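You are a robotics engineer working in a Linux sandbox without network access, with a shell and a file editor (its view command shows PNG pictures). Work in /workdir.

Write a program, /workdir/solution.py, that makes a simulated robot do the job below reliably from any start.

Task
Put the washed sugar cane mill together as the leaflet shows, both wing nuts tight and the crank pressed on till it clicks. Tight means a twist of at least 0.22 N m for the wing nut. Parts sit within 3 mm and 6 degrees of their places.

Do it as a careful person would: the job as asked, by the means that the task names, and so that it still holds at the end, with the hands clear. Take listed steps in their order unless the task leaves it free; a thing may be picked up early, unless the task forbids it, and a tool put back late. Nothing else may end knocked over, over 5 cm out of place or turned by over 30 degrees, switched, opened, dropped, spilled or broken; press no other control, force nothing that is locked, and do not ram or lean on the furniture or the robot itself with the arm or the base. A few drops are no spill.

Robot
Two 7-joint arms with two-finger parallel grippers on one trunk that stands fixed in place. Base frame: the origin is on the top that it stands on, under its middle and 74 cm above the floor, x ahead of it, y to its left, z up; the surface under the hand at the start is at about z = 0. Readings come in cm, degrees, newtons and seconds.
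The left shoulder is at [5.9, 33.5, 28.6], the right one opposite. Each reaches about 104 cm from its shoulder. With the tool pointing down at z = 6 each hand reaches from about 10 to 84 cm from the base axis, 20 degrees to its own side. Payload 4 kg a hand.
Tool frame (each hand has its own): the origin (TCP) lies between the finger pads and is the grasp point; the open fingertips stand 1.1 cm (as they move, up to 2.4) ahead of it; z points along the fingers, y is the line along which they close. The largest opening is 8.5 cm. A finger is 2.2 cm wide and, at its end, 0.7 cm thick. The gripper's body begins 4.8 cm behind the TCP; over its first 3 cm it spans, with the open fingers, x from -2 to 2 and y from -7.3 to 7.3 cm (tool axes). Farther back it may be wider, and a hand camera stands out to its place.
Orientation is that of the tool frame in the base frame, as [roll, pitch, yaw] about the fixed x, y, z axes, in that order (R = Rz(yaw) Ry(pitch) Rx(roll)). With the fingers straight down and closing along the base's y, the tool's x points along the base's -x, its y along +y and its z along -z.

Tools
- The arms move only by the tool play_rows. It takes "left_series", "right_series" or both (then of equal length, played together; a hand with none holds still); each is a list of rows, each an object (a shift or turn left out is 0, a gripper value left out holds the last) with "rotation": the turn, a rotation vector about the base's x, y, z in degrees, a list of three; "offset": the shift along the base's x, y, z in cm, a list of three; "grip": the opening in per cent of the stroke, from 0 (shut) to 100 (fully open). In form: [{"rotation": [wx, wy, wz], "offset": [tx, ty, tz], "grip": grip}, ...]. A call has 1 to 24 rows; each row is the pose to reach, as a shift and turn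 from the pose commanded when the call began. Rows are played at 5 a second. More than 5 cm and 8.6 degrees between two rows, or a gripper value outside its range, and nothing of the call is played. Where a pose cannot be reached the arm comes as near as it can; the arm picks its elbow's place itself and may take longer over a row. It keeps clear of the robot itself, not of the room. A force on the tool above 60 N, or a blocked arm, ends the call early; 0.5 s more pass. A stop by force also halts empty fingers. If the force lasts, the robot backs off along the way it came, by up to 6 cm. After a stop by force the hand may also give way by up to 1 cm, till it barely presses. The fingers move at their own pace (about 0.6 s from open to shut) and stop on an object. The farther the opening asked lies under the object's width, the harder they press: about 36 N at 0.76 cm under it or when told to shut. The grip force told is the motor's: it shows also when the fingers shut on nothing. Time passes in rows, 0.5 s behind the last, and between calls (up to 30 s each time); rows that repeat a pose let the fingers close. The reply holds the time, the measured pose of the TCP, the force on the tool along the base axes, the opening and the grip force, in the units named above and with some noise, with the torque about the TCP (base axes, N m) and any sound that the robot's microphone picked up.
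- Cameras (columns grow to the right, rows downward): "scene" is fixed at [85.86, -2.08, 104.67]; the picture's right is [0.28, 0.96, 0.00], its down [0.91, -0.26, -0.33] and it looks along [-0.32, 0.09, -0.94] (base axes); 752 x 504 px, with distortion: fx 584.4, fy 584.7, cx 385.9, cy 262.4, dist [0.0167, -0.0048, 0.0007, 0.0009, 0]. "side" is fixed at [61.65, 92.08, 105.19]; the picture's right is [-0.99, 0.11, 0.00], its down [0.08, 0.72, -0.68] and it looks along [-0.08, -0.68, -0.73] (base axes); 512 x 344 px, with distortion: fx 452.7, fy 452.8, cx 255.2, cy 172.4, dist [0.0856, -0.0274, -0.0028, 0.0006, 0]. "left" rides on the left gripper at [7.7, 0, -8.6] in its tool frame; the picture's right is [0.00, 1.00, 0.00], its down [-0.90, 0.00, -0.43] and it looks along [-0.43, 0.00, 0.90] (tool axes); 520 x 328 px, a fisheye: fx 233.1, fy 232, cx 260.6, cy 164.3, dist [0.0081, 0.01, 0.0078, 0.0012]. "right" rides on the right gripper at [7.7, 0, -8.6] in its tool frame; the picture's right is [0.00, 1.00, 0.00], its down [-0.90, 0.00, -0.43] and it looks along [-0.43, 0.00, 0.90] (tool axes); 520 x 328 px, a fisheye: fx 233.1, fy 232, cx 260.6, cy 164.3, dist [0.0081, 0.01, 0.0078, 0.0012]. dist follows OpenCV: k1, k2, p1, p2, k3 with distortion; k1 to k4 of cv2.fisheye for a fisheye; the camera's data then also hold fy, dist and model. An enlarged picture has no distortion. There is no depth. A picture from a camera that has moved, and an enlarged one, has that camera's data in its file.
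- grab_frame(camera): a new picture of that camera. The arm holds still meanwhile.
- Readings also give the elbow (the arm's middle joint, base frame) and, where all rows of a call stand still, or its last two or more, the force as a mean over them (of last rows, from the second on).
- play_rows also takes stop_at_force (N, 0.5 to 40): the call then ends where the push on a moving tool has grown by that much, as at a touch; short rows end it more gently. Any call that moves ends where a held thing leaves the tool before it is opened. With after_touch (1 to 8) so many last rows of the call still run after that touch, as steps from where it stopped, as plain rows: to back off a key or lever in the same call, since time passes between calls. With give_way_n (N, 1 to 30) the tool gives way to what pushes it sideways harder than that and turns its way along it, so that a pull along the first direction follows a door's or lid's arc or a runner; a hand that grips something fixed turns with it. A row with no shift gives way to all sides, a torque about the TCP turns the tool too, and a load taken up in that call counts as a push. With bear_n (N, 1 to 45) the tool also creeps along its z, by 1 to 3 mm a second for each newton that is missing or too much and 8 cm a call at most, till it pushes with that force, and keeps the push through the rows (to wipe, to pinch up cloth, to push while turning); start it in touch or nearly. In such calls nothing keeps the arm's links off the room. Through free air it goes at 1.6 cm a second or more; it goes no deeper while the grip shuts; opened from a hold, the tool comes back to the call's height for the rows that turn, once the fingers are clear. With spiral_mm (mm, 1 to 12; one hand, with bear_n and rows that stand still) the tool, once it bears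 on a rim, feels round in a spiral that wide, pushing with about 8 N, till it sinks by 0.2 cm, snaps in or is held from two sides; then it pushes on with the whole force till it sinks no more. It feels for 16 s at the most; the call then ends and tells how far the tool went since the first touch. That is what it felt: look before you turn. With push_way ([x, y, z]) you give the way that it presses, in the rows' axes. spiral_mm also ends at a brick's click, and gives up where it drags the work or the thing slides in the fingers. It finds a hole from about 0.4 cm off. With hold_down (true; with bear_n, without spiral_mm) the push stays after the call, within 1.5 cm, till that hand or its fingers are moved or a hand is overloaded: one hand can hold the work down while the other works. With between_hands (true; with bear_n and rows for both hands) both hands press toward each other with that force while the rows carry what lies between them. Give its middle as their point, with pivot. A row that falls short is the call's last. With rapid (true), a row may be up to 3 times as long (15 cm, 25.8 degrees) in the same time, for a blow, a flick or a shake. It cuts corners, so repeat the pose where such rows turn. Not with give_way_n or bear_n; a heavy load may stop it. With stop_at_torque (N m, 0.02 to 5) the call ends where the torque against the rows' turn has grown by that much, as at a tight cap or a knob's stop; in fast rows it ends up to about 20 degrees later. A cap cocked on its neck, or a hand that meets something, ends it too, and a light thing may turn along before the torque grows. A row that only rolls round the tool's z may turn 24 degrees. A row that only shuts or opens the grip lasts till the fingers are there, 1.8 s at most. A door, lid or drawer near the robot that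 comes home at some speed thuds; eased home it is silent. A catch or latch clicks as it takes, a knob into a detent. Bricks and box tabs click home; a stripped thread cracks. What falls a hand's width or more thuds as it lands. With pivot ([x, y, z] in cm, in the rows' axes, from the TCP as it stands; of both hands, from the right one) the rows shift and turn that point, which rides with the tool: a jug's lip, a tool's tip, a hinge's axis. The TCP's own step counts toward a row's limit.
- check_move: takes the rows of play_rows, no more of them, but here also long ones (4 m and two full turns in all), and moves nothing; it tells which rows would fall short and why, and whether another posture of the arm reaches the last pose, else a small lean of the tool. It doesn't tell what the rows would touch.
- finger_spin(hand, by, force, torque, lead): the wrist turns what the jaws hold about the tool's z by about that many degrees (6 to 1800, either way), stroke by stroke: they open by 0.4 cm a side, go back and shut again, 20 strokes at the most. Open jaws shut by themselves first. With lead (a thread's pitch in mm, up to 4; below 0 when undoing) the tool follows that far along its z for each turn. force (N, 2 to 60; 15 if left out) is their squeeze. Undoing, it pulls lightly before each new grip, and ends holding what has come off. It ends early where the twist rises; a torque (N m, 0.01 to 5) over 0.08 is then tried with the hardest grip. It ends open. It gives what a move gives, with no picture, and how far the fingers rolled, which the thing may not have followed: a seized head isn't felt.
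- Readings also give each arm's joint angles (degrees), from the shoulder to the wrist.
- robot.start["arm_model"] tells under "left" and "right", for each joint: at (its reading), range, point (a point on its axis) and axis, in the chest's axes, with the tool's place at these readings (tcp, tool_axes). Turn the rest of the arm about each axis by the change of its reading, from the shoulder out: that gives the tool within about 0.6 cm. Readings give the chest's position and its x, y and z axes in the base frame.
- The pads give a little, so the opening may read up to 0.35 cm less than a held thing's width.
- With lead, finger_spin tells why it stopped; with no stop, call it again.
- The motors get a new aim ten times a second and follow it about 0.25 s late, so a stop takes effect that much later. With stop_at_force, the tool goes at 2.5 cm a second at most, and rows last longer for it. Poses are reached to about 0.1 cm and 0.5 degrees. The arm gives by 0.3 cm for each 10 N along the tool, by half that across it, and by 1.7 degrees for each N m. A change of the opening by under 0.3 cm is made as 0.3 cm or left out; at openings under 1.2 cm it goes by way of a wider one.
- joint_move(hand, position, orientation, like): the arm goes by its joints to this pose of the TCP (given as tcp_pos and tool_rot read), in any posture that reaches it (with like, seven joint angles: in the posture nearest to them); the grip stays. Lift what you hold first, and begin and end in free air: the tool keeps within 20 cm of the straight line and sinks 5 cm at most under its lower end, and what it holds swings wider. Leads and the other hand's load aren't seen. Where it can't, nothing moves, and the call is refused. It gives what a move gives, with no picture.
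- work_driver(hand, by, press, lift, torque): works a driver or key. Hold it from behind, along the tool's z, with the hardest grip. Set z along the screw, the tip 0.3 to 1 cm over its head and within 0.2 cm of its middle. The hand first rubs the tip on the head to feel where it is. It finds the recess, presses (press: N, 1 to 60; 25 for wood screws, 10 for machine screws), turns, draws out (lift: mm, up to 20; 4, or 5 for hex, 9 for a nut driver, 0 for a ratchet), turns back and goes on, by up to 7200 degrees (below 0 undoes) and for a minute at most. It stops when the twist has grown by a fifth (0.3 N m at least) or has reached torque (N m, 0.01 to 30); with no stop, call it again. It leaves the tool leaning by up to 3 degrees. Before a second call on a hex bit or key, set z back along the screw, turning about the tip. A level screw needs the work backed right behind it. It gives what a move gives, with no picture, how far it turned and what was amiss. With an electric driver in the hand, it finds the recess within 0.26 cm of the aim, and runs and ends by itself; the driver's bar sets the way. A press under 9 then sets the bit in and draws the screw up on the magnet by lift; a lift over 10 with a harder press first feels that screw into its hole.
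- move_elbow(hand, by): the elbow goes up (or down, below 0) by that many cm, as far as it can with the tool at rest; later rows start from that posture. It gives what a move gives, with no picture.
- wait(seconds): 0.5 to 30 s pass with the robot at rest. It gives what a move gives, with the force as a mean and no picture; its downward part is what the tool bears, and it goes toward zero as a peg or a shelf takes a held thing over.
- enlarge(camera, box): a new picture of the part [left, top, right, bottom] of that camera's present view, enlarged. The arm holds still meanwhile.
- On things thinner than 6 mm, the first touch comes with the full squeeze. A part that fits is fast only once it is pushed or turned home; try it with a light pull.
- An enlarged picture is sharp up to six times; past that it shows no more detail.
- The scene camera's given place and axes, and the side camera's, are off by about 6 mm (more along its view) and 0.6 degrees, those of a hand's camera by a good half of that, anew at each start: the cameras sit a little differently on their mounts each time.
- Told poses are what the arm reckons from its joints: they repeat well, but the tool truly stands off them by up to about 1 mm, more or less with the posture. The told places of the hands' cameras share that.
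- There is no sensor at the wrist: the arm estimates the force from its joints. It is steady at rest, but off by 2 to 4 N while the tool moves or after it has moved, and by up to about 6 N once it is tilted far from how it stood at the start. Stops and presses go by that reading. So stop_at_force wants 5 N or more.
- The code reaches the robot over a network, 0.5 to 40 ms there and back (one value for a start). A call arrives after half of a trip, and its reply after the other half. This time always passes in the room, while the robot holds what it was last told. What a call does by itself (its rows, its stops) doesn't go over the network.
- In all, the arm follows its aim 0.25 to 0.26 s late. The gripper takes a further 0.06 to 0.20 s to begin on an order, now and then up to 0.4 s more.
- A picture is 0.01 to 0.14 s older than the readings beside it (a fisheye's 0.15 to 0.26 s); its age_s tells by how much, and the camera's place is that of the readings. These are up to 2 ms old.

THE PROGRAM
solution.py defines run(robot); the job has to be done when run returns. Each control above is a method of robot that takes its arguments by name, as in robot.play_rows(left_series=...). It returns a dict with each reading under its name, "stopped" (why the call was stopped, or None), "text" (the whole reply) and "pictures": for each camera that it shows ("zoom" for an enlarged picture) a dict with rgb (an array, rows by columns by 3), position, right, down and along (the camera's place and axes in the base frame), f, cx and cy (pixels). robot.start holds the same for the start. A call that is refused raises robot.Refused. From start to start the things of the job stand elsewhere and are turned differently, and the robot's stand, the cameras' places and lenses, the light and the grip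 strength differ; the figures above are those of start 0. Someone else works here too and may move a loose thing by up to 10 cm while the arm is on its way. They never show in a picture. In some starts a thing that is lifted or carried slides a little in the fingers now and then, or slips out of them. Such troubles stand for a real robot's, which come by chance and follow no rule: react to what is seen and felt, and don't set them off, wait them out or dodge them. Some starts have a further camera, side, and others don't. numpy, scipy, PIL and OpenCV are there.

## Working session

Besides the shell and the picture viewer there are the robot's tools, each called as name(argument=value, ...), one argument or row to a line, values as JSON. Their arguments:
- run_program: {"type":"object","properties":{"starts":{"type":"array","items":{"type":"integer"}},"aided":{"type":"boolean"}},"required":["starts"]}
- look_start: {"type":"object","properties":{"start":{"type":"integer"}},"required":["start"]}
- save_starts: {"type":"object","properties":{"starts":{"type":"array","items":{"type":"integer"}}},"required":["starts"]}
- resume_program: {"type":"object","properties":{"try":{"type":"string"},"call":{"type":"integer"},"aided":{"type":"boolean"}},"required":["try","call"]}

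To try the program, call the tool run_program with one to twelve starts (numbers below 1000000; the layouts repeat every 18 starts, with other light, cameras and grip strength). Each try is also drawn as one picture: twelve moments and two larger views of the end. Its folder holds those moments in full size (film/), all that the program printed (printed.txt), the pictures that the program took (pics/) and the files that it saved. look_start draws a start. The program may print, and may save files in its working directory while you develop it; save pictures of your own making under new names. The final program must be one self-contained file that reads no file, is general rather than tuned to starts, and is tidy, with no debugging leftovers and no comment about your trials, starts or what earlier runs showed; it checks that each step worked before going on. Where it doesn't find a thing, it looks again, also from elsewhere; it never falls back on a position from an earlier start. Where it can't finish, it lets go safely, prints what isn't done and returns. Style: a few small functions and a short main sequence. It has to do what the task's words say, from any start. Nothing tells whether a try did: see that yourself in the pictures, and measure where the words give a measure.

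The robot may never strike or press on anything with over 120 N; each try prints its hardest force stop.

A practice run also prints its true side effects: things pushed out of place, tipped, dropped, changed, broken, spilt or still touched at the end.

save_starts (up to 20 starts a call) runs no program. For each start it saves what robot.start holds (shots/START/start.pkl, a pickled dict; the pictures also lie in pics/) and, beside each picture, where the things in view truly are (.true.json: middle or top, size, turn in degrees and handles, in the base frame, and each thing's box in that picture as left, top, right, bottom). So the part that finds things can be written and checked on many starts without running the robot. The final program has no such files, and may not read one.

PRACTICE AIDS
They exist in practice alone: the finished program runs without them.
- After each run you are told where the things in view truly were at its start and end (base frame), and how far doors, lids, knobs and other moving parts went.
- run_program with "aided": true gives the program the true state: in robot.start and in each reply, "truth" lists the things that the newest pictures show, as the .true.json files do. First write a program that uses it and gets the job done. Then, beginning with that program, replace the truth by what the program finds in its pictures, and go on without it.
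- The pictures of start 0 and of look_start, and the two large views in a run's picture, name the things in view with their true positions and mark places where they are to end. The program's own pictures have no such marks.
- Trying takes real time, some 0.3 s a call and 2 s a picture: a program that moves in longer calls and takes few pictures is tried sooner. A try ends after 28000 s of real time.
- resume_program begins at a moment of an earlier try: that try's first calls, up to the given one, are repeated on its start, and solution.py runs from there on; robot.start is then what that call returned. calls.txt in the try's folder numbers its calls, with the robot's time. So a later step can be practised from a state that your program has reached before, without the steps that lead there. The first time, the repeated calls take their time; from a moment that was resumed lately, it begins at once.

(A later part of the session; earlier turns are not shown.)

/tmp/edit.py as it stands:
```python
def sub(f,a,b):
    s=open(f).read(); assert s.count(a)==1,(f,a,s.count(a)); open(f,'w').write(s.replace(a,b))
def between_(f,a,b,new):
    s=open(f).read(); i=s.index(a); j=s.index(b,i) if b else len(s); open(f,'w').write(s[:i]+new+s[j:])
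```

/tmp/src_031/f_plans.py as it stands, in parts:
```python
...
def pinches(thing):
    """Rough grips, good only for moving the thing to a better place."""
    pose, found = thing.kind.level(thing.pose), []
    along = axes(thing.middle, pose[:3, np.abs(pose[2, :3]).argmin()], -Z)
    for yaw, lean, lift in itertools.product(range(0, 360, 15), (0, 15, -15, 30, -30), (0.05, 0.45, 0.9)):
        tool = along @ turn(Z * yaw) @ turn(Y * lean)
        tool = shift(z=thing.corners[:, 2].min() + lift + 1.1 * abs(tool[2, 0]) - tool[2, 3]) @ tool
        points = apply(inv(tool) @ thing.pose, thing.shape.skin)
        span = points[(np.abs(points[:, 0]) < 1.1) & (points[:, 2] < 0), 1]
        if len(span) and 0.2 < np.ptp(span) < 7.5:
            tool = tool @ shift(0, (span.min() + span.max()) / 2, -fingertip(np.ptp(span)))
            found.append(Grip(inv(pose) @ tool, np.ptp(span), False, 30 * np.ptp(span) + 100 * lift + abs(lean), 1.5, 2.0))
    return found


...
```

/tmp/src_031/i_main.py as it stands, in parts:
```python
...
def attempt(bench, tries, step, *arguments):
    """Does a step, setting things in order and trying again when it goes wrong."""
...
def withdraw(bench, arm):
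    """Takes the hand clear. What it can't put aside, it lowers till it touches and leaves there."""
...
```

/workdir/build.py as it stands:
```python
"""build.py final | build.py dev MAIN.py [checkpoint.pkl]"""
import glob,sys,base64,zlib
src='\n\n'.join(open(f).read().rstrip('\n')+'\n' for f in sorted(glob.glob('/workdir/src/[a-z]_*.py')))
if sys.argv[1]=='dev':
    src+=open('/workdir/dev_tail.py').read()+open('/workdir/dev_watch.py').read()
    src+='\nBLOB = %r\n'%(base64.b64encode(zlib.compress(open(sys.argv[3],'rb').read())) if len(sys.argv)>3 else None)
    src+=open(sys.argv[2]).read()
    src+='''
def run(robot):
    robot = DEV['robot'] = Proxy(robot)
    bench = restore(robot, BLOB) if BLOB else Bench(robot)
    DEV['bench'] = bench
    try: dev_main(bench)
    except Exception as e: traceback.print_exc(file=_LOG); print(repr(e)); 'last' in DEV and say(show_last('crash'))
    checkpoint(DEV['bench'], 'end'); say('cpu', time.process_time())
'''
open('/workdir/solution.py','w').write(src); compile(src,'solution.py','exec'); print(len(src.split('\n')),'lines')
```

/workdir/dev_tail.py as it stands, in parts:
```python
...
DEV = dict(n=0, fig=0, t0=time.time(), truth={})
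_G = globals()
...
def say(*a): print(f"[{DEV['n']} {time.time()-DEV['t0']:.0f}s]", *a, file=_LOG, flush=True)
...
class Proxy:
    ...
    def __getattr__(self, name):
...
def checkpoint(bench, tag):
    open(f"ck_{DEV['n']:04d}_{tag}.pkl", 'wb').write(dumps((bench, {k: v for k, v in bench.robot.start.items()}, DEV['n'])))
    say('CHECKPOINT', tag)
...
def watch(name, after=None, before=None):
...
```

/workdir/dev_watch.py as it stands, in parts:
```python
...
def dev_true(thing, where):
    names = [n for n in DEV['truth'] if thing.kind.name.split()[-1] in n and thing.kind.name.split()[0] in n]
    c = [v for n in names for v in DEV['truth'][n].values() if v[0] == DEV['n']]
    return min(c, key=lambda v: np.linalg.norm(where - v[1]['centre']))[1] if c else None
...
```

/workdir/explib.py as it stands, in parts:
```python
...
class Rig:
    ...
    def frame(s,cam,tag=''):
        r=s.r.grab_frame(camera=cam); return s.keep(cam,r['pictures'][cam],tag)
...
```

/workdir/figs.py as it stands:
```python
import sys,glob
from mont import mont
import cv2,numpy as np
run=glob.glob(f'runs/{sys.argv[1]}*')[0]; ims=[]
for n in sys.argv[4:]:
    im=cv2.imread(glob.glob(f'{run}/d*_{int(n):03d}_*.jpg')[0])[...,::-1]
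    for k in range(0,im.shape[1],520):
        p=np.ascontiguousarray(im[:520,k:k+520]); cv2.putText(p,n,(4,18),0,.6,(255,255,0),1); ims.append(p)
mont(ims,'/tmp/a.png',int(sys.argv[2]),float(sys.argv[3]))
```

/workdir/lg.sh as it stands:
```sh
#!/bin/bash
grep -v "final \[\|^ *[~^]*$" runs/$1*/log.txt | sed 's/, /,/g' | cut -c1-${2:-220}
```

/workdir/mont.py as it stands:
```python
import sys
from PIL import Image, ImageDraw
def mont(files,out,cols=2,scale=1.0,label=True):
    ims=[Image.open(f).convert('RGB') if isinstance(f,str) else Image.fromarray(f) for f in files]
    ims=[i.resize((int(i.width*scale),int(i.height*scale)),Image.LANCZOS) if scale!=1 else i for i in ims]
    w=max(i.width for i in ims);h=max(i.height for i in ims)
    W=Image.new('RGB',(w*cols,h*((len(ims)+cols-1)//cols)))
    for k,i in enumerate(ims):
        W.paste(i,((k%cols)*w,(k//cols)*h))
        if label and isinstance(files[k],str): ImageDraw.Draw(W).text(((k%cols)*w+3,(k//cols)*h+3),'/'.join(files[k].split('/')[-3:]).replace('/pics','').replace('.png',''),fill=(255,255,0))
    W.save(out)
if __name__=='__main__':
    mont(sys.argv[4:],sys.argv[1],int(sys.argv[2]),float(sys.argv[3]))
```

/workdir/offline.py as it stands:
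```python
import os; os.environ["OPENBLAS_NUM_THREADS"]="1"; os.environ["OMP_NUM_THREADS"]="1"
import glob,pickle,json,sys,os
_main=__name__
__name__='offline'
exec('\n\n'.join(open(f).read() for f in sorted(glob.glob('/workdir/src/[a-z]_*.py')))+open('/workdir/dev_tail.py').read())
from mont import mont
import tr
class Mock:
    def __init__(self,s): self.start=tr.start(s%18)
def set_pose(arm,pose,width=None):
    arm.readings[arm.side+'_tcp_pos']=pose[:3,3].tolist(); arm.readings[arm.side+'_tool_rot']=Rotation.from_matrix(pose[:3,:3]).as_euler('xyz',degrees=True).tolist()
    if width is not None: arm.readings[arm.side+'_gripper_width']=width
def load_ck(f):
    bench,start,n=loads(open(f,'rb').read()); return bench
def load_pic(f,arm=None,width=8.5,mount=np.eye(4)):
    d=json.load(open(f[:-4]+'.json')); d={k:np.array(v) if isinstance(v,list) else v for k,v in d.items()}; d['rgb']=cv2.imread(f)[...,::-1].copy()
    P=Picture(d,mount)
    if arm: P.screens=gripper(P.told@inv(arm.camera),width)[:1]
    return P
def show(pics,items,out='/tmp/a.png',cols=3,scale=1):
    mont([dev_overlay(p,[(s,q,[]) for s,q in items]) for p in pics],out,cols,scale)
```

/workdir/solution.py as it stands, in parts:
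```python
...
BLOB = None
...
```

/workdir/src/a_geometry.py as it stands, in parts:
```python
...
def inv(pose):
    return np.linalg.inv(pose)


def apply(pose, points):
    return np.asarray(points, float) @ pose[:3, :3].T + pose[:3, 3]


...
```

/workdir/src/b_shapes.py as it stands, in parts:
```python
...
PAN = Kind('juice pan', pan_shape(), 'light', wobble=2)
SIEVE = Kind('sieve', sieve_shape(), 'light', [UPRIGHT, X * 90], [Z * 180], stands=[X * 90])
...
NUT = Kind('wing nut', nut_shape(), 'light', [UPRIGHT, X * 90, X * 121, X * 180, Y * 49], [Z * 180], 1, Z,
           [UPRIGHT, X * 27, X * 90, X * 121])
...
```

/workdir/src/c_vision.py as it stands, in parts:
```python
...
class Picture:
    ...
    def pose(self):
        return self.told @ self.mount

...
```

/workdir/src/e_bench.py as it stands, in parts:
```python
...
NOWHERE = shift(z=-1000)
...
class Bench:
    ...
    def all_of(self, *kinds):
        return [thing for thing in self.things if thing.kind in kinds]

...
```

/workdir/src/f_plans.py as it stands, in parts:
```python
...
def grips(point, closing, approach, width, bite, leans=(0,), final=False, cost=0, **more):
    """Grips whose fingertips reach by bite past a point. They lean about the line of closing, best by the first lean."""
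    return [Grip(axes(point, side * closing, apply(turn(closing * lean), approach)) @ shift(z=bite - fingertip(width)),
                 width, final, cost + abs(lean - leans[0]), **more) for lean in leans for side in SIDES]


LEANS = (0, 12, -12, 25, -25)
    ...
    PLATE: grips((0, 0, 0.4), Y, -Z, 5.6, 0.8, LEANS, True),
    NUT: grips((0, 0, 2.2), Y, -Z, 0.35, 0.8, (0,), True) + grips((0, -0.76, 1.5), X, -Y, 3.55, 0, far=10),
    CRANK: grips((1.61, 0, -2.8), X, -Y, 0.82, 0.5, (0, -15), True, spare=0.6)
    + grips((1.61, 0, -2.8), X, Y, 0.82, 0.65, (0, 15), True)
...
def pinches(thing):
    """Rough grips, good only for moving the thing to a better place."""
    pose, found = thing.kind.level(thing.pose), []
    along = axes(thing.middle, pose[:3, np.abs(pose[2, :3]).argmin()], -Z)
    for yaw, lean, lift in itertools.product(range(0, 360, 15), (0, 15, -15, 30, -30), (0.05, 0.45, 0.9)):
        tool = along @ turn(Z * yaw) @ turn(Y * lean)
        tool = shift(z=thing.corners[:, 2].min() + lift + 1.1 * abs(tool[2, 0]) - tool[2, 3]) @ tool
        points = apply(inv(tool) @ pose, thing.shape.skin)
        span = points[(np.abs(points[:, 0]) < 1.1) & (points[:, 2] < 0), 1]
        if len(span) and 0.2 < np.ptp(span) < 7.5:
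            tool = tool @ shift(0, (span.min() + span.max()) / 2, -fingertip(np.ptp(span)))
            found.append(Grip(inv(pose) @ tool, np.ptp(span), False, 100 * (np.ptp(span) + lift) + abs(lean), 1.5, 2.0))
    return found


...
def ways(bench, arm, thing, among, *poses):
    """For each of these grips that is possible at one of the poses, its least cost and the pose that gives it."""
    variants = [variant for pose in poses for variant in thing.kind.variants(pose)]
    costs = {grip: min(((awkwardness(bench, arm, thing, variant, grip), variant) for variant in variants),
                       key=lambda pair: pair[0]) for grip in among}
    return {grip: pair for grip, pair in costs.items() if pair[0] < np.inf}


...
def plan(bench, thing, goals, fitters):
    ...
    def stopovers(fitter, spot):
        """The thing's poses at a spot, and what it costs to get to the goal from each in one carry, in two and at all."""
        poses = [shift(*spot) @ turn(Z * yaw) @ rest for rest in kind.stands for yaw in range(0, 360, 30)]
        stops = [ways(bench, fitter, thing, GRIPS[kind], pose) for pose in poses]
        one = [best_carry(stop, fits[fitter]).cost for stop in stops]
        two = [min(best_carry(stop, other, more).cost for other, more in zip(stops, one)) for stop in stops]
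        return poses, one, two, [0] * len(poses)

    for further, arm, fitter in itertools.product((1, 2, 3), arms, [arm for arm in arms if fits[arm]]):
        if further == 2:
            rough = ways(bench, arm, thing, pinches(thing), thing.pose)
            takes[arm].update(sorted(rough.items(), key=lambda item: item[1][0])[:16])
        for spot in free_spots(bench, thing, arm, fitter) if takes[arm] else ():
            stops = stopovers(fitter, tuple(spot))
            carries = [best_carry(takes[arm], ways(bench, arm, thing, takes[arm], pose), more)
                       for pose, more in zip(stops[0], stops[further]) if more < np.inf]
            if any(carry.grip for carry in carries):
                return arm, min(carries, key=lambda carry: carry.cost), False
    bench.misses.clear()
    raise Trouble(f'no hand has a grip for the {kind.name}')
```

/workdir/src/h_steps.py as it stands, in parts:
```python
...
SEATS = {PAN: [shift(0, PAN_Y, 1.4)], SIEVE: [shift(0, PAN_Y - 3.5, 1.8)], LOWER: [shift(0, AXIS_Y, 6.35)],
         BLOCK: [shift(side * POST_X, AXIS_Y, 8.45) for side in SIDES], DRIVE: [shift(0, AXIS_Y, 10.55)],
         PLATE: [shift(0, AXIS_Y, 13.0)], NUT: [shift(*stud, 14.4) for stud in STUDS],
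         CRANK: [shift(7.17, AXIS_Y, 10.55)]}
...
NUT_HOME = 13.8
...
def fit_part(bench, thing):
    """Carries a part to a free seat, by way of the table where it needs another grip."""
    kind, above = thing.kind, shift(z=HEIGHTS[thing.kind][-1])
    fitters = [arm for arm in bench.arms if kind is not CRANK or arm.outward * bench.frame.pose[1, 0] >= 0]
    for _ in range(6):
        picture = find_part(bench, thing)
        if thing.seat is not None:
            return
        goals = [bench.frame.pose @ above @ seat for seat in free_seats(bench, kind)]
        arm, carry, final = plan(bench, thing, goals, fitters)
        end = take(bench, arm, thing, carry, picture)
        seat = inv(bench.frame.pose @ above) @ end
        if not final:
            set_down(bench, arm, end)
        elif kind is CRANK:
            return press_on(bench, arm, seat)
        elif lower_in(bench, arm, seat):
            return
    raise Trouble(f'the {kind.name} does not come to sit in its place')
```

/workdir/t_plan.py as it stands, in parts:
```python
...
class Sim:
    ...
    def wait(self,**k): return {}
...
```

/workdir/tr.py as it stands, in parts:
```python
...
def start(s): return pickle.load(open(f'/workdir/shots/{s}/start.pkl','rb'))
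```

```bash
cd /workdir && python3 - <<'E'
exec(open('/tmp/edit.py').read())
f='src/f_plans.py'
sub(f,"points = apply(inv(tool) @ pose, thing.shape.skin)","points = apply(inv(tool) @ thing.pose, thing.shape.skin)")
sub(f,"100 * (np.ptp(span) + lift)","30 * np.ptp(span) + 100 * lift")
sub(f,"X, -Y, 3.55, 0, far=10),","X, -Y, 3.55, 0, far=10)\n    + grips((0, 0, 1.1), Z, -Y, 2.15, 0.65, LEANS, play=0.7),")
between_(f,"    for further, arm, fitter in","        for spot in free_spots","""    for (further, rough), arm, fitter in itertools.product(((1, False), (2, False), (2, True), (3, False)), arms,
                                                           [arm for arm in arms if fits[arm]]):
        if rough:
            more = ways(bench, arm, thing, pinches(thing), thing.pose)
            takes[arm].update(sorted(more.items(), key=lambda item: item[1][0])[:16])
""")
E
(python3 t_plan.py NUT 0 1 2 3 4 5 6 7 8 > /tmp/p1.txt 2>&1 &  python3 t_plan.py NUT 9 10 11 12 13 14 15 16 17 > /tmp/p2.txt 2>&1; wait); cat /tmp/p1.txt /tmp/p2.txt | sed 's/ rows.*//; s/ H-*[0-9].*//; s/yaw [0-9]* //; s/| block [lr][01]([0-9]*) //g'
```

```text
0 | nut l9@50,17d24(220 9s) l2@50,16d1(142) l0(39) | nut r5@48,17d27(165 6s) l2@50,16d2(139) l0(38)
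1 | nut lP2.7@59,45d9(415) l2@59,46d1(133) l0(36) | nut l0(40)
2 | nut r5@47,17d25(169 7s) l2@48,16d1(141) l0(40) | nut r7@47,17d32(203 7s) l2@48,16d1(142) l0(40)
3 | nut r4@44,14d23(179 7s) l2@45,15d2(151) l0(43) | nut r0(40)
4 | nut l4@53,29d4(240 6s) l2@54,31d2(206) l0(36) | nut l2@55,46d6(130) l0(36)
5 | nut l4@55,38d5(178 7s) l2@56,39d2(153) l0(36) | nut l2@53,54d5(153) l0(36)
6 | nut r9@49,13d36(224 6s) l2@50,14d2(137) l0(37) | nut r0(39)
7 | nut l5@61,29d2(158 7s) l2@62,29d1(131) l0(36) | nut l2@57,46d5(144) l0(36)
8 | nut l2@51,62d9(140) l0(36) | nut l3@45,50d4(189 7s) l2@46,51d2(150) l0(43)
9 | nut lP2.7@48,16d25(458 8s) l2@48,16d1(148) l0(40) | nut r5@46,16d24(168 7s) l2@48,16d2(143) l0(40)
10 | nut l6@49,14d23(261 10s) l2@50,15d2(139) l0(37) | nut r5@49,15d34(177 7s) l2@50,15d2(136) l0(37)
11 | nut lP3.6@35,28d11(490 7s) l0(59) | nut lP3.1@35,28d17(326 10s) lP2.2@35,28d1(223 14s) lP2.6@49,16d19(409) l2@51,16d1(135) l0(37)
12 | nut r5@47,18d22(164 8s) l2@48,17d2(143) l0(41) | nut r5@47,18d27(171 7s) l2@48,17d2(143) l0(41)
13 | nut r4@48,13d27(193 8s) l2@50,13d1(165) l0(37) | nut r5@42,9d34(323 7s) l2@35,5d8(173 5s) lP1.5@28,-4d12(278 7s) r0(54)
14 | nut lP2.2@50,52d8(435) l2@51,51d2(141) l0(37) | nut l0(42)
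15 | nut r7@49,15d39(199 7s) l2@50,15d2(136) l0(37) | nut r5@49,15d28(158 7s) l2@50,15d2(136) l0(37)
16 | nut l2@54,42d2(145) l0(37) | nut lP1.7@51,57d9(436) l2@52,57d1(127) l0(36)
17 | nut r2@33,28d6(197 8s) r0(36) | nut r2@33,28d10(180 5s) r0(36)
```

```bash
cd /workdir && python3 - <<'E'
exec(open('/tmp/edit.py').read())
sub('src/h_steps.py',"    for _ in range(6):\n        picture = find_part","    for _ in range(8):\n        picture = find_part")
E
cat > m_drop.py <<'E'
CHANCE = 0.55
def dev_main(bench):
    robot = bench.robot
    rng = np.random.default_rng(int(1000 * abs(sum(robot.start['left_tcp_pos']))) + SEED)
    done = set()
    def armed(bench, arm):
        DEV['drop'] = None
        if sys._getframe(2).f_code.co_name == 'take' and arm.held not in done and rng.random() < CHANCE:
            DEV['drop'] = [arm, int(rng.integers(2, 32))]
    watch('lift', before=armed)
    watch('let_go', before=lambda b, a: DEV.update(drop=None))
    real = robot.__getattr__('play_rows')
    def play_rows(**k):
        d = DEV.get('drop')
        if not d or not d[0].held or d[0].side + '_series' not in k or len(k) > 2 or 'stop_at_force' in k: return real(**k)
        arm, rows = d[0], k[d[0].side + '_series']
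        if d[1] >= len(rows):
            d[1] -= len(rows); return real(**k)
        rows = [dict(r) for r in rows]; at = min(d[1], 17); thing = arm.held
        rows += [dict(rows[-1]) for _ in range(at + 7 - len(rows))]
        for j, r in enumerate(rows):
            r['grip'] = min(100, (arm.width + 1.0) / 0.085) if at <= j < at + 4 else 0
        DEV['drop'] = None; done.add(thing)
        where = arm.pose[:3, 3] + rows[min(at + 1, len(rows) - 1)]['offset']
        real(**{**k, arm.side + '_series': rows}); r = robot.wait(seconds=2)
        t = None
        for cam in ('scene', arm.side, 'side'):
            if t is None and cam in robot.start['pictures']:
                robot.grab_frame(camera=cam); t = dev_true(thing, where)
        say('PRINT DROP', thing.kind.name, 'from', where.round().tolist(), 'to', t and (t['centre'], 'in frame', apply(inv(bench.frame.pose), t['centre']).round(1).tolist(), t['tilt']), 'w', r[arm.side + '_gripper_width'])
        return r
    robot.play_rows = play_rows
    spots = table_spots
    _G['table_spots'] = lambda b, step, *a, **k: [] if step == 26 else spots(b, step, *a, **k)
    if not BLOB:
        for doubtful in attempt(bench, 3, survey):
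            attempt(bench, 2, locate, doubtful)
    for kind in SEATS:
        for thing in bench.all_of(kind):
            try:
                if thing.seat is None: attempt(bench, 4, fit_part, thing)
                if kind is NUT and TIGHTEN and thing.seat[2, 3] > NUT_HOME + 0.01: attempt(bench, 2, tighten, thing)
            except Trouble as e:
                say('PRINT GIVEN UP', kind.name, e); checkpoint(bench, 'lost')
                thing.pose = NOWHERE
                if kind is PAN: bench.things.remove(bench.all_of(SIEVE)[0])
    for arm in bench.arms:
        withdraw(bench, arm)
SEED, TIGHTEN = 0, False
E
python3 build.py dev m_drop.py
```

```text
1963 lines
```

run_program(
  starts=[54,55,57,58,59,63],
  aided=true,
)

```text
start 54: the program ran to its end; ended at 1750 s after 1183 calls; force stops 0; side effects: mill nut1 on the floor; picture: runs/034_start54/film.png
truly, at the start (base frame, cm): blue mill frame middle [46.1, -0.7, 7.6], turned 117.0 degrees; juice pan middle [74.0, -26.2, 1.9], turned -133.0 degrees; sieve plate middle [67.2, -13.4, 2.9], turned 135.0 degrees; grooved lower roller middle [24.7, 13.7, 2.8], turned -132.0 degrees; fluted drive roller middle [18.7, 9.0, 2.8], turned -131.0 degrees; brass bearing block middle [74.7, -16.9, 2.4], turned 35.0 degrees; brass bearing block middle [56.5, -15.2, 2.4], turned 155.0 degrees; blue top plate middle [54.3, -25.0, 1.6], turned 46.0 degrees; wing nut middle [25.3, 28.7, 1.6], turned 44.0 degrees; wing nut middle [30.7, 30.6, 1.6], turned 38.0 degrees; mill crank middle [34.7, 20.3, 2.1], turned -131.0 degrees; cane mill leaflet middle [22.2, -19.2, 13.3], turned 131.0 degrees; long dark parts board middle [26.2, 17.0, 0.8], turned 139.0 degrees; wide dark parts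 board middle [65.8, -22.6, 0.9], turned 135.0 degrees
truly, at the end (base frame, cm): blue mill frame middle [46.0, -0.9, 7.6], turned 118.0 degrees; juice pan middle [46.4, -0.7, 2.5], turned 118.0 degrees; sieve plate middle [67.1, -21.0, 1.0], turned 161.0 degrees; grooved lower roller middle [49.5, -0.6, 4.1], turned -56.0 degrees; fluted drive roller middle [42.1, -1.4, 8.6], turned -123.0 degrees; brass bearing block middle [45.2, -7.3, 7.2], turned 118.0 degrees; brass bearing block middle [61.6, -40.9, 1.2], turned -19.0 degrees; blue top plate middle [42.6, -2.5, 12.6], turned 117.0 degrees; wing nut middle [42.0, 2.9, 15.5], turned -42.0 degrees; wing nut middle [42.4, -6.6, -73.3], turned 3.0 degrees; mill crank middle [32.3, 11.9, 2.1], turned -137.0 degrees
truly, parts that move: brown carton left wall turns from 90 (shut) to 0 (open) degrees: 2 at the start, 2 to 2 on the way, 2 at the end; brown carton front top flap turns from 90 (shut) to 0 (open) degrees: 0 at the start, 0 to 0 on the way, 0 at the end; brown carton left top flap turns from 90 (shut) to 0 (open) degrees: 0 at the start, 0 to 0 on the way, 0 at the end

start 55: the program ran to its end; ended at 1171 s after 863 calls; force stops 0; side effects: none; picture: runs/034_start55/film.png
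truly, at the start (base frame, cm): blue mill frame middle [50.2, -3.3, 7.6], turned 69.0 degrees; juice pan middle [53.4, -44.1, 1.9], turned 177.0 degrees; sieve plate middle [58.4, -28.8, 2.9], turned 92.0 degrees; grooved lower roller middle [49.2, 26.3, 2.8], turned 171.0 degrees; fluted drive roller middle [41.8, 28.4, 2.8], turned 172.0 degrees; brass bearing block middle [61.2, -37.2, 2.4], turned 15.0 degrees; brass bearing block middle [54.4, -16.6, 1.6], turned 83.0 degrees; blue top plate middle [43.4, -29.2, 2.0], turned 92.0 degrees; wing nut middle [57.4, 34.2, 1.9], turned 85.0 degrees; wing nut middle [63.8, 38.9, 0.7], turned -145.0 degrees; mill crank middle [60.4, 22.2, 2.1], turned 175.0 degrees; long dark parts board middle [52.8, 27.0, 0.8], turned 85.0 degrees; wide dark parts board middle [51.1, -34.5, 0.9], turned 92.0 degrees; cane mill leaflet middle [20.6, 4.1, 13.3], turned 87.0 degrees
truly, at the end (base frame, cm): blue mill frame middle [50.2, -3.3, 7.6], turned 69.0 degrees; juice pan middle [50.2, -3.4, 2.5], turned 69.0 degrees; sieve plate middle [53.4, -4.7, 3.9], turned 69.0 degrees; grooved lower roller middle [46.6, -1.9, 6.4], turned 159.0 degrees; fluted drive roller middle [55.9, 21.9, 2.8], turned 168.0 degrees; brass bearing block middle [58.1, -41.9, 2.0], turned -120.0 degrees; brass bearing block middle [48.5, 2.9, 8.5], turned -110.0 degrees; blue top plate middle [49.6, -36.8, 3.6], turned 0.0 degrees; wing nut middle [50.3, 2.3, 15.5], turned -21.0 degrees; wing nut middle [43.0, -6.1, 15.5], turned -51.0 degrees; mill crank middle [60.9, 24.8, 2.3], turned 123.0 degrees

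start 57: the program ran to its end; ended at 885 s after 617 calls; force stops 0; side effects: mill nut0 on the floor; picture: runs/034_start57/film.png
truly, at the start (base frame, cm): blue mill frame middle [46.4, -4.6, 7.6], turned 164.0 degrees; juice pan middle [78.6, -33.8, 1.6], turned -177.0 degrees; sieve plate middle [67.8, -12.4, 2.9], turned 135.0 degrees; grooved lower roller middle [23.2, 15.4, 2.8], turned -124.0 degrees; fluted drive roller middle [18.2, 9.6, 2.8], turned -122.0 degrees; brass bearing block middle [71.7, -17.7, 2.4], turned 87.0 degrees; brass bearing block middle [64.5, -14.1, 2.4], turned 83.0 degrees; blue top plate middle [54.7, -26.0, 1.6], turned -148.0 degrees; wing nut middle [23.4, 27.1, 1.6], turned -125.0 degrees; wing nut middle [23.3, 32.2, 1.9], turned 149.0 degrees; mill crank middle [31.9, 23.7, 2.1], turned -121.0 degrees; cane mill leaflet middle [29.9, -30.0, 13.3], turned 131.0 degrees; long dark parts board middle [24.2, 18.9, 0.8], turned 149.0 degrees
truly, at the end (base frame, cm): blue mill frame middle [46.4, -4.6, 7.6], turned 164.0 degrees; juice pan middle [46.5, -4.3, 2.5], turned 164.0 degrees; sieve plate middle [47.5, -0.9, 3.9], turned 164.0 degrees; grooved lower roller middle [45.4, -8.2, 6.4], turned -106.0 degrees; fluted drive roller middle [44.1, -7.9, 10.6], turned 74.0 degrees; brass bearing block middle [40.4, -6.8, 8.5], turned 164.0 degrees; brass bearing block middle [50.4, -9.6, 8.5], turned 164.0 degrees; blue top plate middle [45.5, -8.2, 12.6], turned 164.0 degrees; wing nut middle [75.9, 32.7, -72.9], turned -117.0 degrees; wing nut middle [49.9, -11.5, 15.5], turned 24.0 degrees; mill crank middle [34.1, -5.2, 6.8], turned -105.0 degrees

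start 58: the program ran to its end; ended at 876 s after 621 calls; force stops 0; side effects: none; picture: runs/034_start58/film.png
truly, at the start (base frame, cm): blue mill frame middle [52.2, -6.7, 7.6], turned 103.0 degrees; juice pan middle [50.5, -40.3, 1.9], turned 90.0 degrees; sieve plate middle [58.0, -27.0, 2.9], turned 90.0 degrees; grooved lower roller middle [47.5, 25.5, 2.8], turned 179.0 degrees; fluted drive roller middle [40.0, 26.9, 2.8], turned -180.0 degrees; brass bearing block middle [54.3, -46.8, 1.6], turned 79.0 degrees; brass bearing block middle [52.3, -24.7, 2.4], turned 112.0 degrees; blue top plate middle [38.9, -28.2, 1.6], turned 137.0 degrees; wing nut middle [55.3, 31.5, 1.6], turned -87.0 degrees; wing nut middle [56.9, 41.3, 0.8], turned 154.0 degrees; mill crank middle [59.1, 22.3, 2.1], turned 180.0 degrees; long dark parts board middle [51.0, 26.5, 0.8], turned 90.0 degrees; cane mill leaflet middle [19.2, -6.0, 13.3], turned 91.0 degrees; wide dark parts board middle [50.5, -32.5, 0.9], turned 90.0 degrees
truly, at the end (base frame, cm): blue mill frame middle [52.2, -6.7, 7.6], turned 103.0 degrees; juice pan middle [52.5, -6.7, 2.5], turned 103.0 degrees; sieve plate middle [55.9, -5.8, 3.9], turned 103.0 degrees; grooved lower roller middle [48.6, -7.5, 6.4], turned 13.0 degrees; fluted drive roller middle [48.3, -6.2, 10.6], turned 13.0 degrees; brass bearing block middle [49.7, -12.6, 8.5], turned 103.0 degrees; brass bearing block middle [47.5, -2.4, 8.5], turned 103.0 degrees; blue top plate middle [48.6, -7.5, 12.6], turned -77.0 degrees; wing nut middle [49.3, -2.0, 15.5], turned -37.0 degrees; wing nut middle [47.8, -13.0, 15.5], turned 133.0 degrees; mill crank middle [46.5, 4.0, 6.8], turned 12.0 degrees

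start 59: the program ran to its end; ended at 2442 s after 1516 calls; force stops 0; side effects: none; picture: runs/034_start59/film.png
truly, at the start (base frame, cm): blue mill frame middle [49.2, 6.8, 7.6], turned 99.0 degrees; juice pan middle [50.5, -30.3, 1.9], turned 90.0 degrees; sieve plate middle [58.0, -17.0, 2.9], turned 90.0 degrees; grooved lower roller middle [50.3, 33.4, 2.8], turned -178.0 degrees; fluted drive roller middle [42.7, 34.4, 2.8], turned -177.0 degrees; brass bearing block middle [51.3, -39.9, 1.6], turned 97.0 degrees; brass bearing block middle [53.8, -7.3, 1.6], turned -30.0 degrees; blue top plate middle [46.5, -16.3, 2.0], turned 179.0 degrees; wing nut middle [58.5, 38.0, 1.6], turned -99.0 degrees; wing nut middle [55.2, 50.2, 0.8], turned -94.0 degrees; mill crank middle [62.0, 30.7, 2.1], turned -177.0 degrees; long dark parts board middle [53.7, 34.5, 0.8], turned 93.0 degrees; cane mill leaflet middle [19.5, -1.0, 13.3], turned 79.0 degrees; wide dark parts board middle [50.5, -22.5, 0.9], turned 90.0 degrees
truly, at the end (base frame, cm): blue mill frame middle [49.2, 6.8, 7.6], turned 99.0 degrees; juice pan middle [49.4, 6.8, 2.5], turned -81.0 degrees; sieve plate middle [52.9, 7.4, 3.9], turned 100.0 degrees; grooved lower roller middle [45.5, 6.3, 6.4], turned -171.0 degrees; fluted drive roller middle [45.3, 7.4, 10.6], turned 9.0 degrees; brass bearing block middle [46.4, 1.0, 8.5], turned 99.0 degrees; brass bearing block middle [44.7, 11.3, 8.5], turned -81.0 degrees; blue top plate middle [45.5, 6.1, 12.6], turned -80.0 degrees; wing nut middle [50.6, 26.5, 1.5], turned 1.0 degrees; wing nut middle [50.4, 53.9, 1.1], turned 12.0 degrees; mill crank middle [43.9, 17.7, 6.8], turned 9.0 degrees

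start 63: the program ran to its end; ended at 1645 s after 1103 calls; force stops 0; side effects: mill lower on the floor; mill pan was dropped, not set down; mill drive was dropped, not set down; mill lower was dropped, not set down; picture: runs/034_start63/film.png
truly, at the start (base frame, cm): blue mill frame middle [45.4, -4.1, 7.6], turned 140.0 degrees; juice pan middle [73.1, -33.7, 1.9], turned 169.0 degrees; sieve plate middle [69.0, -14.1, 2.9], turned 135.0 degrees; grooved lower roller middle [26.2, 15.8, 2.8], turned -121.0 degrees; fluted drive roller middle [21.4, 9.8, 2.8], turned -120.0 degrees; brass bearing block middle [66.6, -21.5, 2.4], turned 135.0 degrees; brass bearing block middle [53.9, -12.3, 1.6], turned -48.0 degrees; blue top plate middle [54.7, -26.1, 2.0], turned -41.0 degrees; wing nut middle [24.2, 26.9, 1.6], turned -99.0 degrees; wing nut middle [28.1, 30.9, 1.6], turned 122.0 degrees; mill crank middle [34.4, 24.5, 2.1], turned -118.0 degrees; cane mill leaflet middle [23.6, -24.8, 13.3], turned 134.0 degrees; long dark parts board middle [26.9, 19.4, 0.8], turned 152.0 degrees; wide dark parts board middle [67.7, -23.3, 0.9], turned 135.0 degrees
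truly, at the end (base frame, cm): blue mill frame middle [45.5, -4.4, 7.6], turned 141.0 degrees; juice pan middle [45.6, -4.3, 2.5], turned 141.0 degrees; sieve plate middle [47.3, -1.5, 3.8], turned 114.0 degrees; grooved lower roller middle [80.4, 44.2, -72.0], turned -102.0 degrees; fluted drive roller middle [17.8, -4.9, 2.0], turned 51.0 degrees; brass bearing block middle [39.2, -4.1, 7.2], turned 141.0 degrees; brass bearing block middle [39.1, -4.1, 10.4], turned -39.0 degrees; blue top plate middle [43.1, -7.3, 12.9], turned -39.0 degrees; wing nut middle [46.1, -12.1, 15.5], turned 131.0 degrees; wing nut middle [40.3, -2.6, 15.5], turned 131.0 degrees; mill crank middle [37.2, 17.5, 1.7], turned -124.0 degrees
```

```bash
cd /workdir; for d in runs/034_start*; do echo "== $d"; grep "PRINT\|Traceback\|Error\|REFUSED" $d/log.txt | sed 's/, /,/g; s/PRINT //; s/ [0-9]*s\]/]/; s/fit_part: the //; s/ w [0-9.]*$//' | grep -v "has left the" | cut -c1-125 | awk '{k=$0; sub(/^\[[0-9]*\] /,"",k); if(k==p){n++} else {if(n)print "    x"n; n=0; print}; p=k}' | head -32; done
```

```text
== runs/034_start54
[121] DROP sieve from [64.0,-9.0,12.0] to ([63.8,-7.6,1.0],'in frame',[-14.2,-12.8,1.0],90)
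[128] NOT SITTING sieve
[156] sieve is not between the fingers
    x1
[186] GIVEN UP sieve fit_part has failed 4 times
[207] DROP lower roller from [42.0,-2.0,24.0] to ([49.6,-0.6,4.1],'in frame',[-1.6,-3.2,4.1],86)
[214] NOT SITTING lower roller
[246] lower roller has moved
    x2
[267] GIVEN UP lower roller fit_part has failed 4 times
[305] DROP bearing block from [51.0,-8.0,21.0] to ([52.4,-8.4,1.6],'in frame',[-9.8,-2.2,1.6],180)
[310] NOT SITTING bearing block
[375] GIVEN UP bearing block fit_part has failed 4 times
[407] NOT SITTING bearing block
    x1
[412] fit_part: no hand has a grip for the bearing block
[417] NOT SITTING bearing block
[417] fit_part: no hand has a grip for the bearing block
[422] NOT SITTING bearing block
[422] fit_part: no hand has a grip for the bearing block
[427] NOT SITTING bearing block
[427] fit_part: no hand has a grip for the bearing block
[427] GIVEN UP bearing block fit_part has failed 4 times
[458] NOT SITTING drive roller
    x1
[521] drive roller is not to be seen
    x3
[629] GIVEN UP drive roller fit_part has failed 4 times
[652] NOT SITTING top plate
[695] DROP top plate from [53.0,-23.0,17.0] to ([53.7,-24.8,1.6],'in frame',[-24.9,3.9,1.5],4)
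[701] NOT SITTING top plate
[783] DROP wing nut from [50.0,17.0,14.0] to ([25.4,28.9,1.5],'in frame',[35.6,5.2,1.5],90)
== runs/034_start55
[199] DROP bearing block from [58.0,-25.0,13.0] to ([61.6,-28.3,1.7],'in frame',[-19.3,-19.6,1.7],90)
[227] DROP bearing block from [48.0,3.0,18.0] to ([48.3,3.0,14.0],'in frame',[5.2,3.9,14.0],36)
[229] right arm was stopped on its way
[236] NOT SITTING bearing block
[313] bearing block does not go in
[393] DROP drive roller from [54.0,21.0,18.0] to ([58.8,21.3,2.8],'in frame',[26.1,0.8,2.8],90)
[398] NOT SITTING drive roller
[427] fit_part: something is in the way
    x2
[457] GIVEN UP drive roller fit_part has failed 4 times
[479] DROP top plate from [53.0,-7.0,30.0] to ([54.9,-12.7,2.7],'in frame',[-7.0,-8.0,2.7],21)
[484] NOT SITTING top plate
[566] top plate is not to be seen
    x2
[646] GIVEN UP top plate fit_part has failed 4 times
[786] fit_part: no hand can hold the mill
[817] DROP crank from [48.0,11.0,12.0] to ([50.0,9.9,1.4],'in frame',[12.2,4.9,1.4],99)
[850] crank has moved
    x1
[861] GIVEN UP crank fit_part has failed 4 times
== runs/034_start57
[86] DROP juice pan from [74.0,-18.0,14.0] to ([75.8,-28.2,1.9],'in frame',[-34.6,15.1,1.9],0)
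[93] NOT SITTING juice pan
[295] DROP drive roller from [26.0,2.0,13.0] to ([33.2,15.4,2.8],'in frame',[18.2,-15.6,2.8],89)
[302] NOT SITTING drive roller
[408] DROP wing nut from [44.0,15.0,15.0] to ([23.3,32.2,1.9],'in frame',[32.3,-29.2,1.9],0)
[453] wing nut is not to be seen
    x2
[506] GIVEN UP wing nut fit_part has failed 4 times
[529] DROP wing nut from [23.0,32.0,8.0] to ([23.3,32.2,1.9],'in frame',[32.3,-29.2,1.9],0)
== runs/034_start58
[287] DROP top plate from [49.0,-7.0,20.0] to ([48.6,-7.5,12.6],'in frame',[0.1,3.7,12.6],0)
[336] DROP wing nut from [61.0,12.0,16.0] to ([61.5,13.3,1.1],'in frame',[17.6,-13.4,1.1],0)
[344] NOT SITTING wing nut
[458] DROP wing nut from [54.0,33.0,8.0] to ([54.0,33.2,1.9],'in frame',[38.6,-10.5,1.9],0)
[534] DROP crank from [46.0,5.0,18.0] to ([52.2,4.9,1.4],'in frame',[11.4,-2.5,1.4],101)
== runs/034_start59
[90] DROP juice pan from [61.0,-26.0,10.0] to ([51.2,-29.9,1.9],'in frame',[-36.5,4.1,1.9],0)
[98] NOT SITTING juice pan
[240] bearing block has moved
[303] DROP bearing block from [45.0,11.0,18.0] to ([44.7,11.3,8.5],'in frame',[5.2,3.7,8.5],0)
[362] DROP top plate from [49.0,-5.0,19.0] to ([49.5,-6.4,1.6],'in frame',[-13.0,1.9,1.6],4)
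[369] NOT SITTING top plate
[452] DROP wing nut from [53.0,38.0,9.0] to ([48.7,38.3,1.6],'in frame',[31.2,-4.8,1.6],114)
[630] wing nut does not come to sit in its place
    x2
[950] GIVEN UP wing nut fit_part has failed 4 times
[969] DROP wing nut from [51.0,52.0,7.0] to ([53.9,48.3,0.7],'in frame',[40.2,-11.7,0.7],118)
[1141] wing nut does not come to sit in its place
    x2
[1466] GIVEN UP wing nut fit_part has failed 4 times
== runs/034_start63
[85] DROP juice pan from [50.0,2.0,20.0] to ([45.5,-4.0,2.5],'in frame',[0.1,-0.1,2.5],0)
[116] DROP sieve from [48.0,-1.0,15.0] to ([47.3,-1.3,3.8],'in frame',[0.4,-3.4,3.8],90)
[121] NOT SITTING sieve
[182] sieve is not to be seen
    x2
[259] GIVEN UP sieve fit_part has failed 4 times
[271] lower roller has moved
[290] DROP lower roller from [58.0,11.0,14.0] to ([80.4,44.2,-72.0],'in frame',[4.6,-59.5,-72.0],90)
[297] NOT SITTING lower roller
[331] lower roller is not to be seen
    x1
[354] GIVEN UP lower roller fit_part has failed 4 times
[380] DROP bearing block from [39.0,-4.0,18.0] to ([39.1,-3.6,7.2],'in frame',[5.2,3.6,7.2],0)
[385] NOT SITTING bearing block
[385] fit_part: no hand has a grip for the bearing block
[390] NOT SITTING bearing block
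[390] fit_part: no hand has a grip for the bearing block
[395] NOT SITTING bearing block
[395] fit_part: no hand has a grip for the bearing block
[395] GIVEN UP bearing block fit_part has failed 4 times
[448] NOT SITTING bearing block
    x1
[453] fit_part: no hand has a grip for the bearing block
[458] NOT SITTING bearing block
[458] fit_part: no hand has a grip for the bearing block
[463] NOT SITTING bearing block
[463] fit_part: no hand has a grip for the bearing block
[468] NOT SITTING bearing block
[468] fit_part: no hand has a grip for the bearing block
[468] GIVEN UP bearing block fit_part has failed 4 times
[489] DROP drive roller from [39.0,-6.0,20.0] to ([17.8,-4.9,2.0],'in frame',[20.5,18.5,1.9],90)
[496] NOT SITTING drive roller
```

```bash
cd /workdir && ./lg.sh 034_start54 200 | awk -F'[][ ]' '$2>=121 && $2<=160' | grep -v genexpr | cut -c1-200; echo; ./lg.sh 034_start54 200 | awk -F'[][ ]' '$2>=305 && $2<=345' | grep -v genexpr | cut -c1-180
```

```text
[121 237s] PRINT DROP sieve from [64.0,-9.0,12.0] to ([63.8,-7.6,1.0],'in frame',[-14.2,-12.8,1.0],90) w 0.0
[121 237s] PRINT fit_part: the sieve has left the fingers
[128 244s]    seen_in ['sieve'] moved [0.04,-0.31,-0.13,0.3,1.0,1.2] share 0.19 fig 23 err [-14.38,8.34,2.8] yaw 117.7/172.0 tilt 1.0/90 (call 128)
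[128 244s] PRINT NOT SITTING sieve
[133 247s] sightings sieve [] 
[138 251s] sightings sieve [(3.22,0.95),(3.22,0.95),(3.22,0.95),(3.16,0.95),(3.14,0.95),(1.01,0.31)] err [0.04,-0.07,-0.05] yaw -8.2/172.0 tilt 90.0/90 (call 138)
[145 259s] sightings sieve [(3.26,0.97),(3.26,0.97),(3.25,0.97),(3.17,0.97),(3.17,0.97),(-0.03,0.32)] err [-0.0,0.04,-0.05] yaw -7.9/172.0 tilt 90.0/90 (call 145)
[145 263s] plan sieve right grip 10 final False pick [23.0,59.0,64.0,0.0,57.0,121.0] put [-11.0,46.0,97.0,0.0,37.0,-11.0] [50.9,-42.5,0.15]
[148 266s]     move_elbow right hand out of reach,approached as far as the arm can: row 1
[151 268s]    grasp ['sieve'] moved [-0.0,0.02,-0.02,-0.0,0.0,0.1] share 0.73 fig 27 err [-0.01,0.07,-0.07] yaw -7.8/172.0 tilt 90.0/90 (call 151)
[154 271s]    shut to 0.0 [-3.3,0.4,13.7]
[156 275s] PRINT fit_part: the sieve is not between the fingers

[305 408s] PRINT DROP bearing block from [51.0,-8.0,21.0] to ([52.4,-8.4,1.6],'in frame',[-9.8,-2.2,1.6],180) w 0.0
[305 408s] PRINT fit_part: the bearing block has left the fingers
[310 411s]    seen_in ['bearing block'] moved [-0.12,-0.02,-0.28,0.1,-0.1,-0.3] share 0.3 fig 64 err [-6.64,3.21,3.61] yaw 116.2/1.0 tilt 0.1/180 (call 302)
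[310 411s] PRINT NOT SITTING bearing block
[313 414s]     move_elbow right hand out of reach,approached as far as the arm can: row 1
[316 416s] sightings bearing block [] 
[321 420s] sightings bearing block [(2.63,0.76),(2.61,0.75),(2.57,0.71),(2.05,0.57),(2.01,0.58),(1.84,0.53)] err [0.0,0.17,0.0] yaw 161.8/-17.0 tilt 0.0/180 (call 321)
[326 424s] sightings bearing block [(2.56,0.69),(2.55,0.69),(1.41,0.19),(1.24,0.2),(1.22,0.21),(1.19,0.23)] err [0.01,0.07,-0.0] yaw 163.1/-17.0 tilt 0.1/180 (call 326)
[326 428s] plan bearing block right grip 19 final False pick [3.0,50.0,116.0,96.0,42.0,20.0] put [-33.0,60.0,80.0,39.0,72.0,34.0] [53.5,-40.0,1.6]
[332 433s]    grasp ['bearing block'] moved [-0.01,-0.04,0.02,-0.2,0.0,-0.3] share 0.72 fig 68 err [0.01,0.03,0.03] yaw 162.8/-17.0 tilt 0.2/180 (call 332)
[335 435s]    shut to 1.79 [0.7,-2.4,0.4]
[336 436s] taken bearing block width 1.79 force 36.1 [0.0,-3.2,-1.8] in hand [0.0,-0.0,-0.0,0.0,0.0,0.0]
[338 440s]     move_elbow right hand out of reach,approached as far as the arm can: row 1
[341 442s] let go at [-38.53,10.94,1.59,-0.1,-0.1,63.5] z 1.68 force [-0.7,-1.8,2.6]
```

```bash
cd /workdir && ./lg.sh 034_start59 200 | awk -F'[][ ]' '$2>=452 && $2<=520' | grep  "plan\|sightings\|taken\|let go\|grasp" | cut -c1-190; echo; ./lg.sh 034_start55 200 | awk -F'[][ ]' '$2>=393 && $2<=428' | grep -v genexpr | cut -c1-180
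```

```text
[458 579s] sightings wing nut [(0.56,0.19),(0.53,0.18),(0.52,0.17),(0.45,0.17),(0.32,0.14),(0.29,0.15)] err [1.02,-0.87,-0.08] yaw 153.9/76.0 tilt 121.0/114 (call 458)
[463 588s] sightings wing nut [(2.93,0.84),(2.77,0.82),(2.52,0.75),(2.51,0.74),(2.34,0.69),(2.13,0.67)] err [0.01,-0.01,-0.08] yaw -104.4/76.0 tilt 120.6/114 (call 463)
[468 594s] sightings wing nut [(1.92,0.51),(1.39,0.41),(1.28,0.35),(1.24,0.27),(1.2,0.3),(1.19,0.28)] err [-0.02,0.01,-0.08] yaw -103.7/76.0 tilt 120.4/114 (call 468)
[468 609s] plan wing nut right grip 14 final False pick [65.0,70.0,43.0,-24.0,44.0,48.0] put [59.0,61.0,60.0,-20.0,43.0,123.0] [50.5,25.38,1.55]
[476 627s]    grasp ['wing nut'] moved [0.0,0.01,-0.02,0.1,0.6,-0.2] share 0.5 fig 105 err [0.01,0.04,-0.2] yaw -104.2/76.0 tilt 118.3/114 (call 476)
[480 630s] taken wing nut width 1.65 force 34.3 [2.3,-1.8,-2.2] in hand [-0.0,-0.0,0.0,0.0,-0.0,-0.0]
[484 634s] let go at [18.18,-4.49,1.95,73.6,62.1,62.1] z 1.96 force [0.5,-1.3,-1.4]
[494 643s] sightings wing nut [(2.55,0.73),(2.55,0.73),(1.31,0.34),(1.15,0.23),(1.09,0.24),(0.95,0.22)] err [-0.03,0.08,-0.04] yaw 167.3/-13.0 tilt 120.1/120 (call 494)
[494 664s] plan wing nut left grip 14 final False pick [-7.0,41.0,105.0,0.0,34.0,5.0] put [-8.0,41.0,105.0,-2.0,34.0,-7.0] [50.5,25.54,2.09]
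[500 675s]    grasp ['wing nut'] moved [-0.03,0.01,-0.05,0.1,0.2,-0.1] share 0.82 fig 109 err [-0.08,0.08,-0.09] yaw 167.3/-13.0 tilt 119.8/120 (call 500)
[504 678s] taken wing nut width 2.31 force 35.3 [-0.9,-1.9,0.5] in hand [-0.0,0.0,-0.0,-0.0,-0.0,0.0]
[508 683s] let go at [18.18,-4.4,2.07,97.6,82.2,46.4] z 2.08 force [0.3,-0.9,1.0]
[515 688s] sightings wing nut [(2.55,0.71),(2.55,0.71),(2.55,0.71),(1.26,0.33),(1.16,0.27),(0.92,0.2)] err [-0.05,-0.02,-0.04] yaw -179.0/1.0 tilt 120.1/120 (call 515)
[515 711s] plan wing nut left grip 14 final False pick [-9.0,41.0,105.0,0.0,34.0,-10.0] put [-8.0,41.0,105.0,-2.0,34.0,-7.0] [50.5,25.54,2.09]
[520 720s]    grasp ['wing nut'] moved [-0.03,0.01,-0.06,0.1,0.3,-0.2] share 0.87 fig 113 err [-0.09,-0.01,-0.12] yaw -179.2/1.0 tilt 120.0/120 (call 520)

[393 496s] PRINT DROP drive roller from [54.0,21.0,18.0] to ([58.8,21.3,2.8],'in frame',[26.1,0.8,2.8],90) w 0.0
[393 496s] PRINT fit_part: the drive roller has left the fingers
[398 500s]    seen_in ['drive roller'] moved [-0.0,-0.03,-0.03,0.5,-0.1,-0.2] share 0.2 fig 87 err [-11.76,-21.97,7.74] yaw 68.4/164.0 tilt 0.5/90 (call 398)
[398 500s] PRINT NOT SITTING drive roller
[406 506s] sightings drive roller [] 
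[411 510s] sightings drive roller [(1.43,0.56),(1.24,0.37),(1.05,0.42),(0.87,0.3),(0.86,0.33),(0.68,0.2)] err [-0.89,-3.61,-0.01] yaw 63.3/164.0 tilt 1.5/90 (call 411)
[418 519s] sightings drive roller [(1.57,0.41),(1.13,0.33),(1.12,0.27),(0.98,0.33),(0.84,0.21),(0.42,0.12)] err [-0.42,-1.41,-0.01] yaw 73.4/164.0 tilt 1.2/90 (call 418)
[418 528s] plan drive roller left grip 10 final False pick [-7.0,46.0,98.0,-25.0,30.0,-104.0] put [25.0,38.0,123.0,5.0,33.0,6.0] [29.3,46.7,1.99]
[423 534s]    grasp ['drive roller'] moved [0.04,0.01,-0.0,1.4,0.0,-0.4] share 0.36 fig 91 err [-0.38,-1.27,0.01] yaw 73.0/164.0 tilt 3.9/90 (call 423)
[425 535s]     play_rows stopped in row 2 (left hand): FORCE
[427 536s] PRINT fit_part: something is in the way
```

```bash
cd /workdir && ls runs/034_start54 | grep "^d01[45]\|^ck_0[01]"; python3 figs.py 034_start54 3 0.9 24 27 31; ./lg.sh 034_start54 200 | awk -F'[][ ]' '$2>=157 && $2<=186' | grep "sightings\|shut\|plan" | cut -c1-200
```

```text
ck_0067_survey.pkl
ck_0102_pan.pkl
ck_0186_lost.pkl
d0145_024_inspect.jpg
d0151_025_<genexpr>.jpg
d0151_026_<genexpr>.jpg
d0151_027_grasp.jpg
[161 278s] sightings sieve [(3.29,0.97),(3.28,0.97),(3.2,0.97),(3.2,0.97),(3.2,0.97),(-0.03,0.15)] err [-0.09,0.06,-0.06] yaw -6.9/173.0 tilt 90.0/90 (call 161)
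[161 282s] plan sieve right grip 10 final False pick [22.0,61.0,59.0,-0.0,60.0,119.0] put [-11.0,46.0,97.0,0.0,37.0,-11.0] [50.9,-42.5,0.15]
[169 288s]    shut to 0.0 [-2.7,0.3,14.3]
[176 293s] sightings sieve [(3.17,0.96),(3.17,0.96),(3.14,0.96),(3.14,0.96),(3.14,0.96),(0.23,0.2)] err [-0.12,0.08,-0.07] yaw -6.7/173.0 tilt 90.0/90 (call 176)
[176 296s] plan sieve right grip 12 final False pick [23.0,61.0,57.0,-0.0,62.0,45.0] put [-11.0,45.0,100.0,0.0,36.0,4.0] [53.0,-40.4,0.15]
[184 303s]    shut to 4.21 [-1.1,-0.8,2.2]
```

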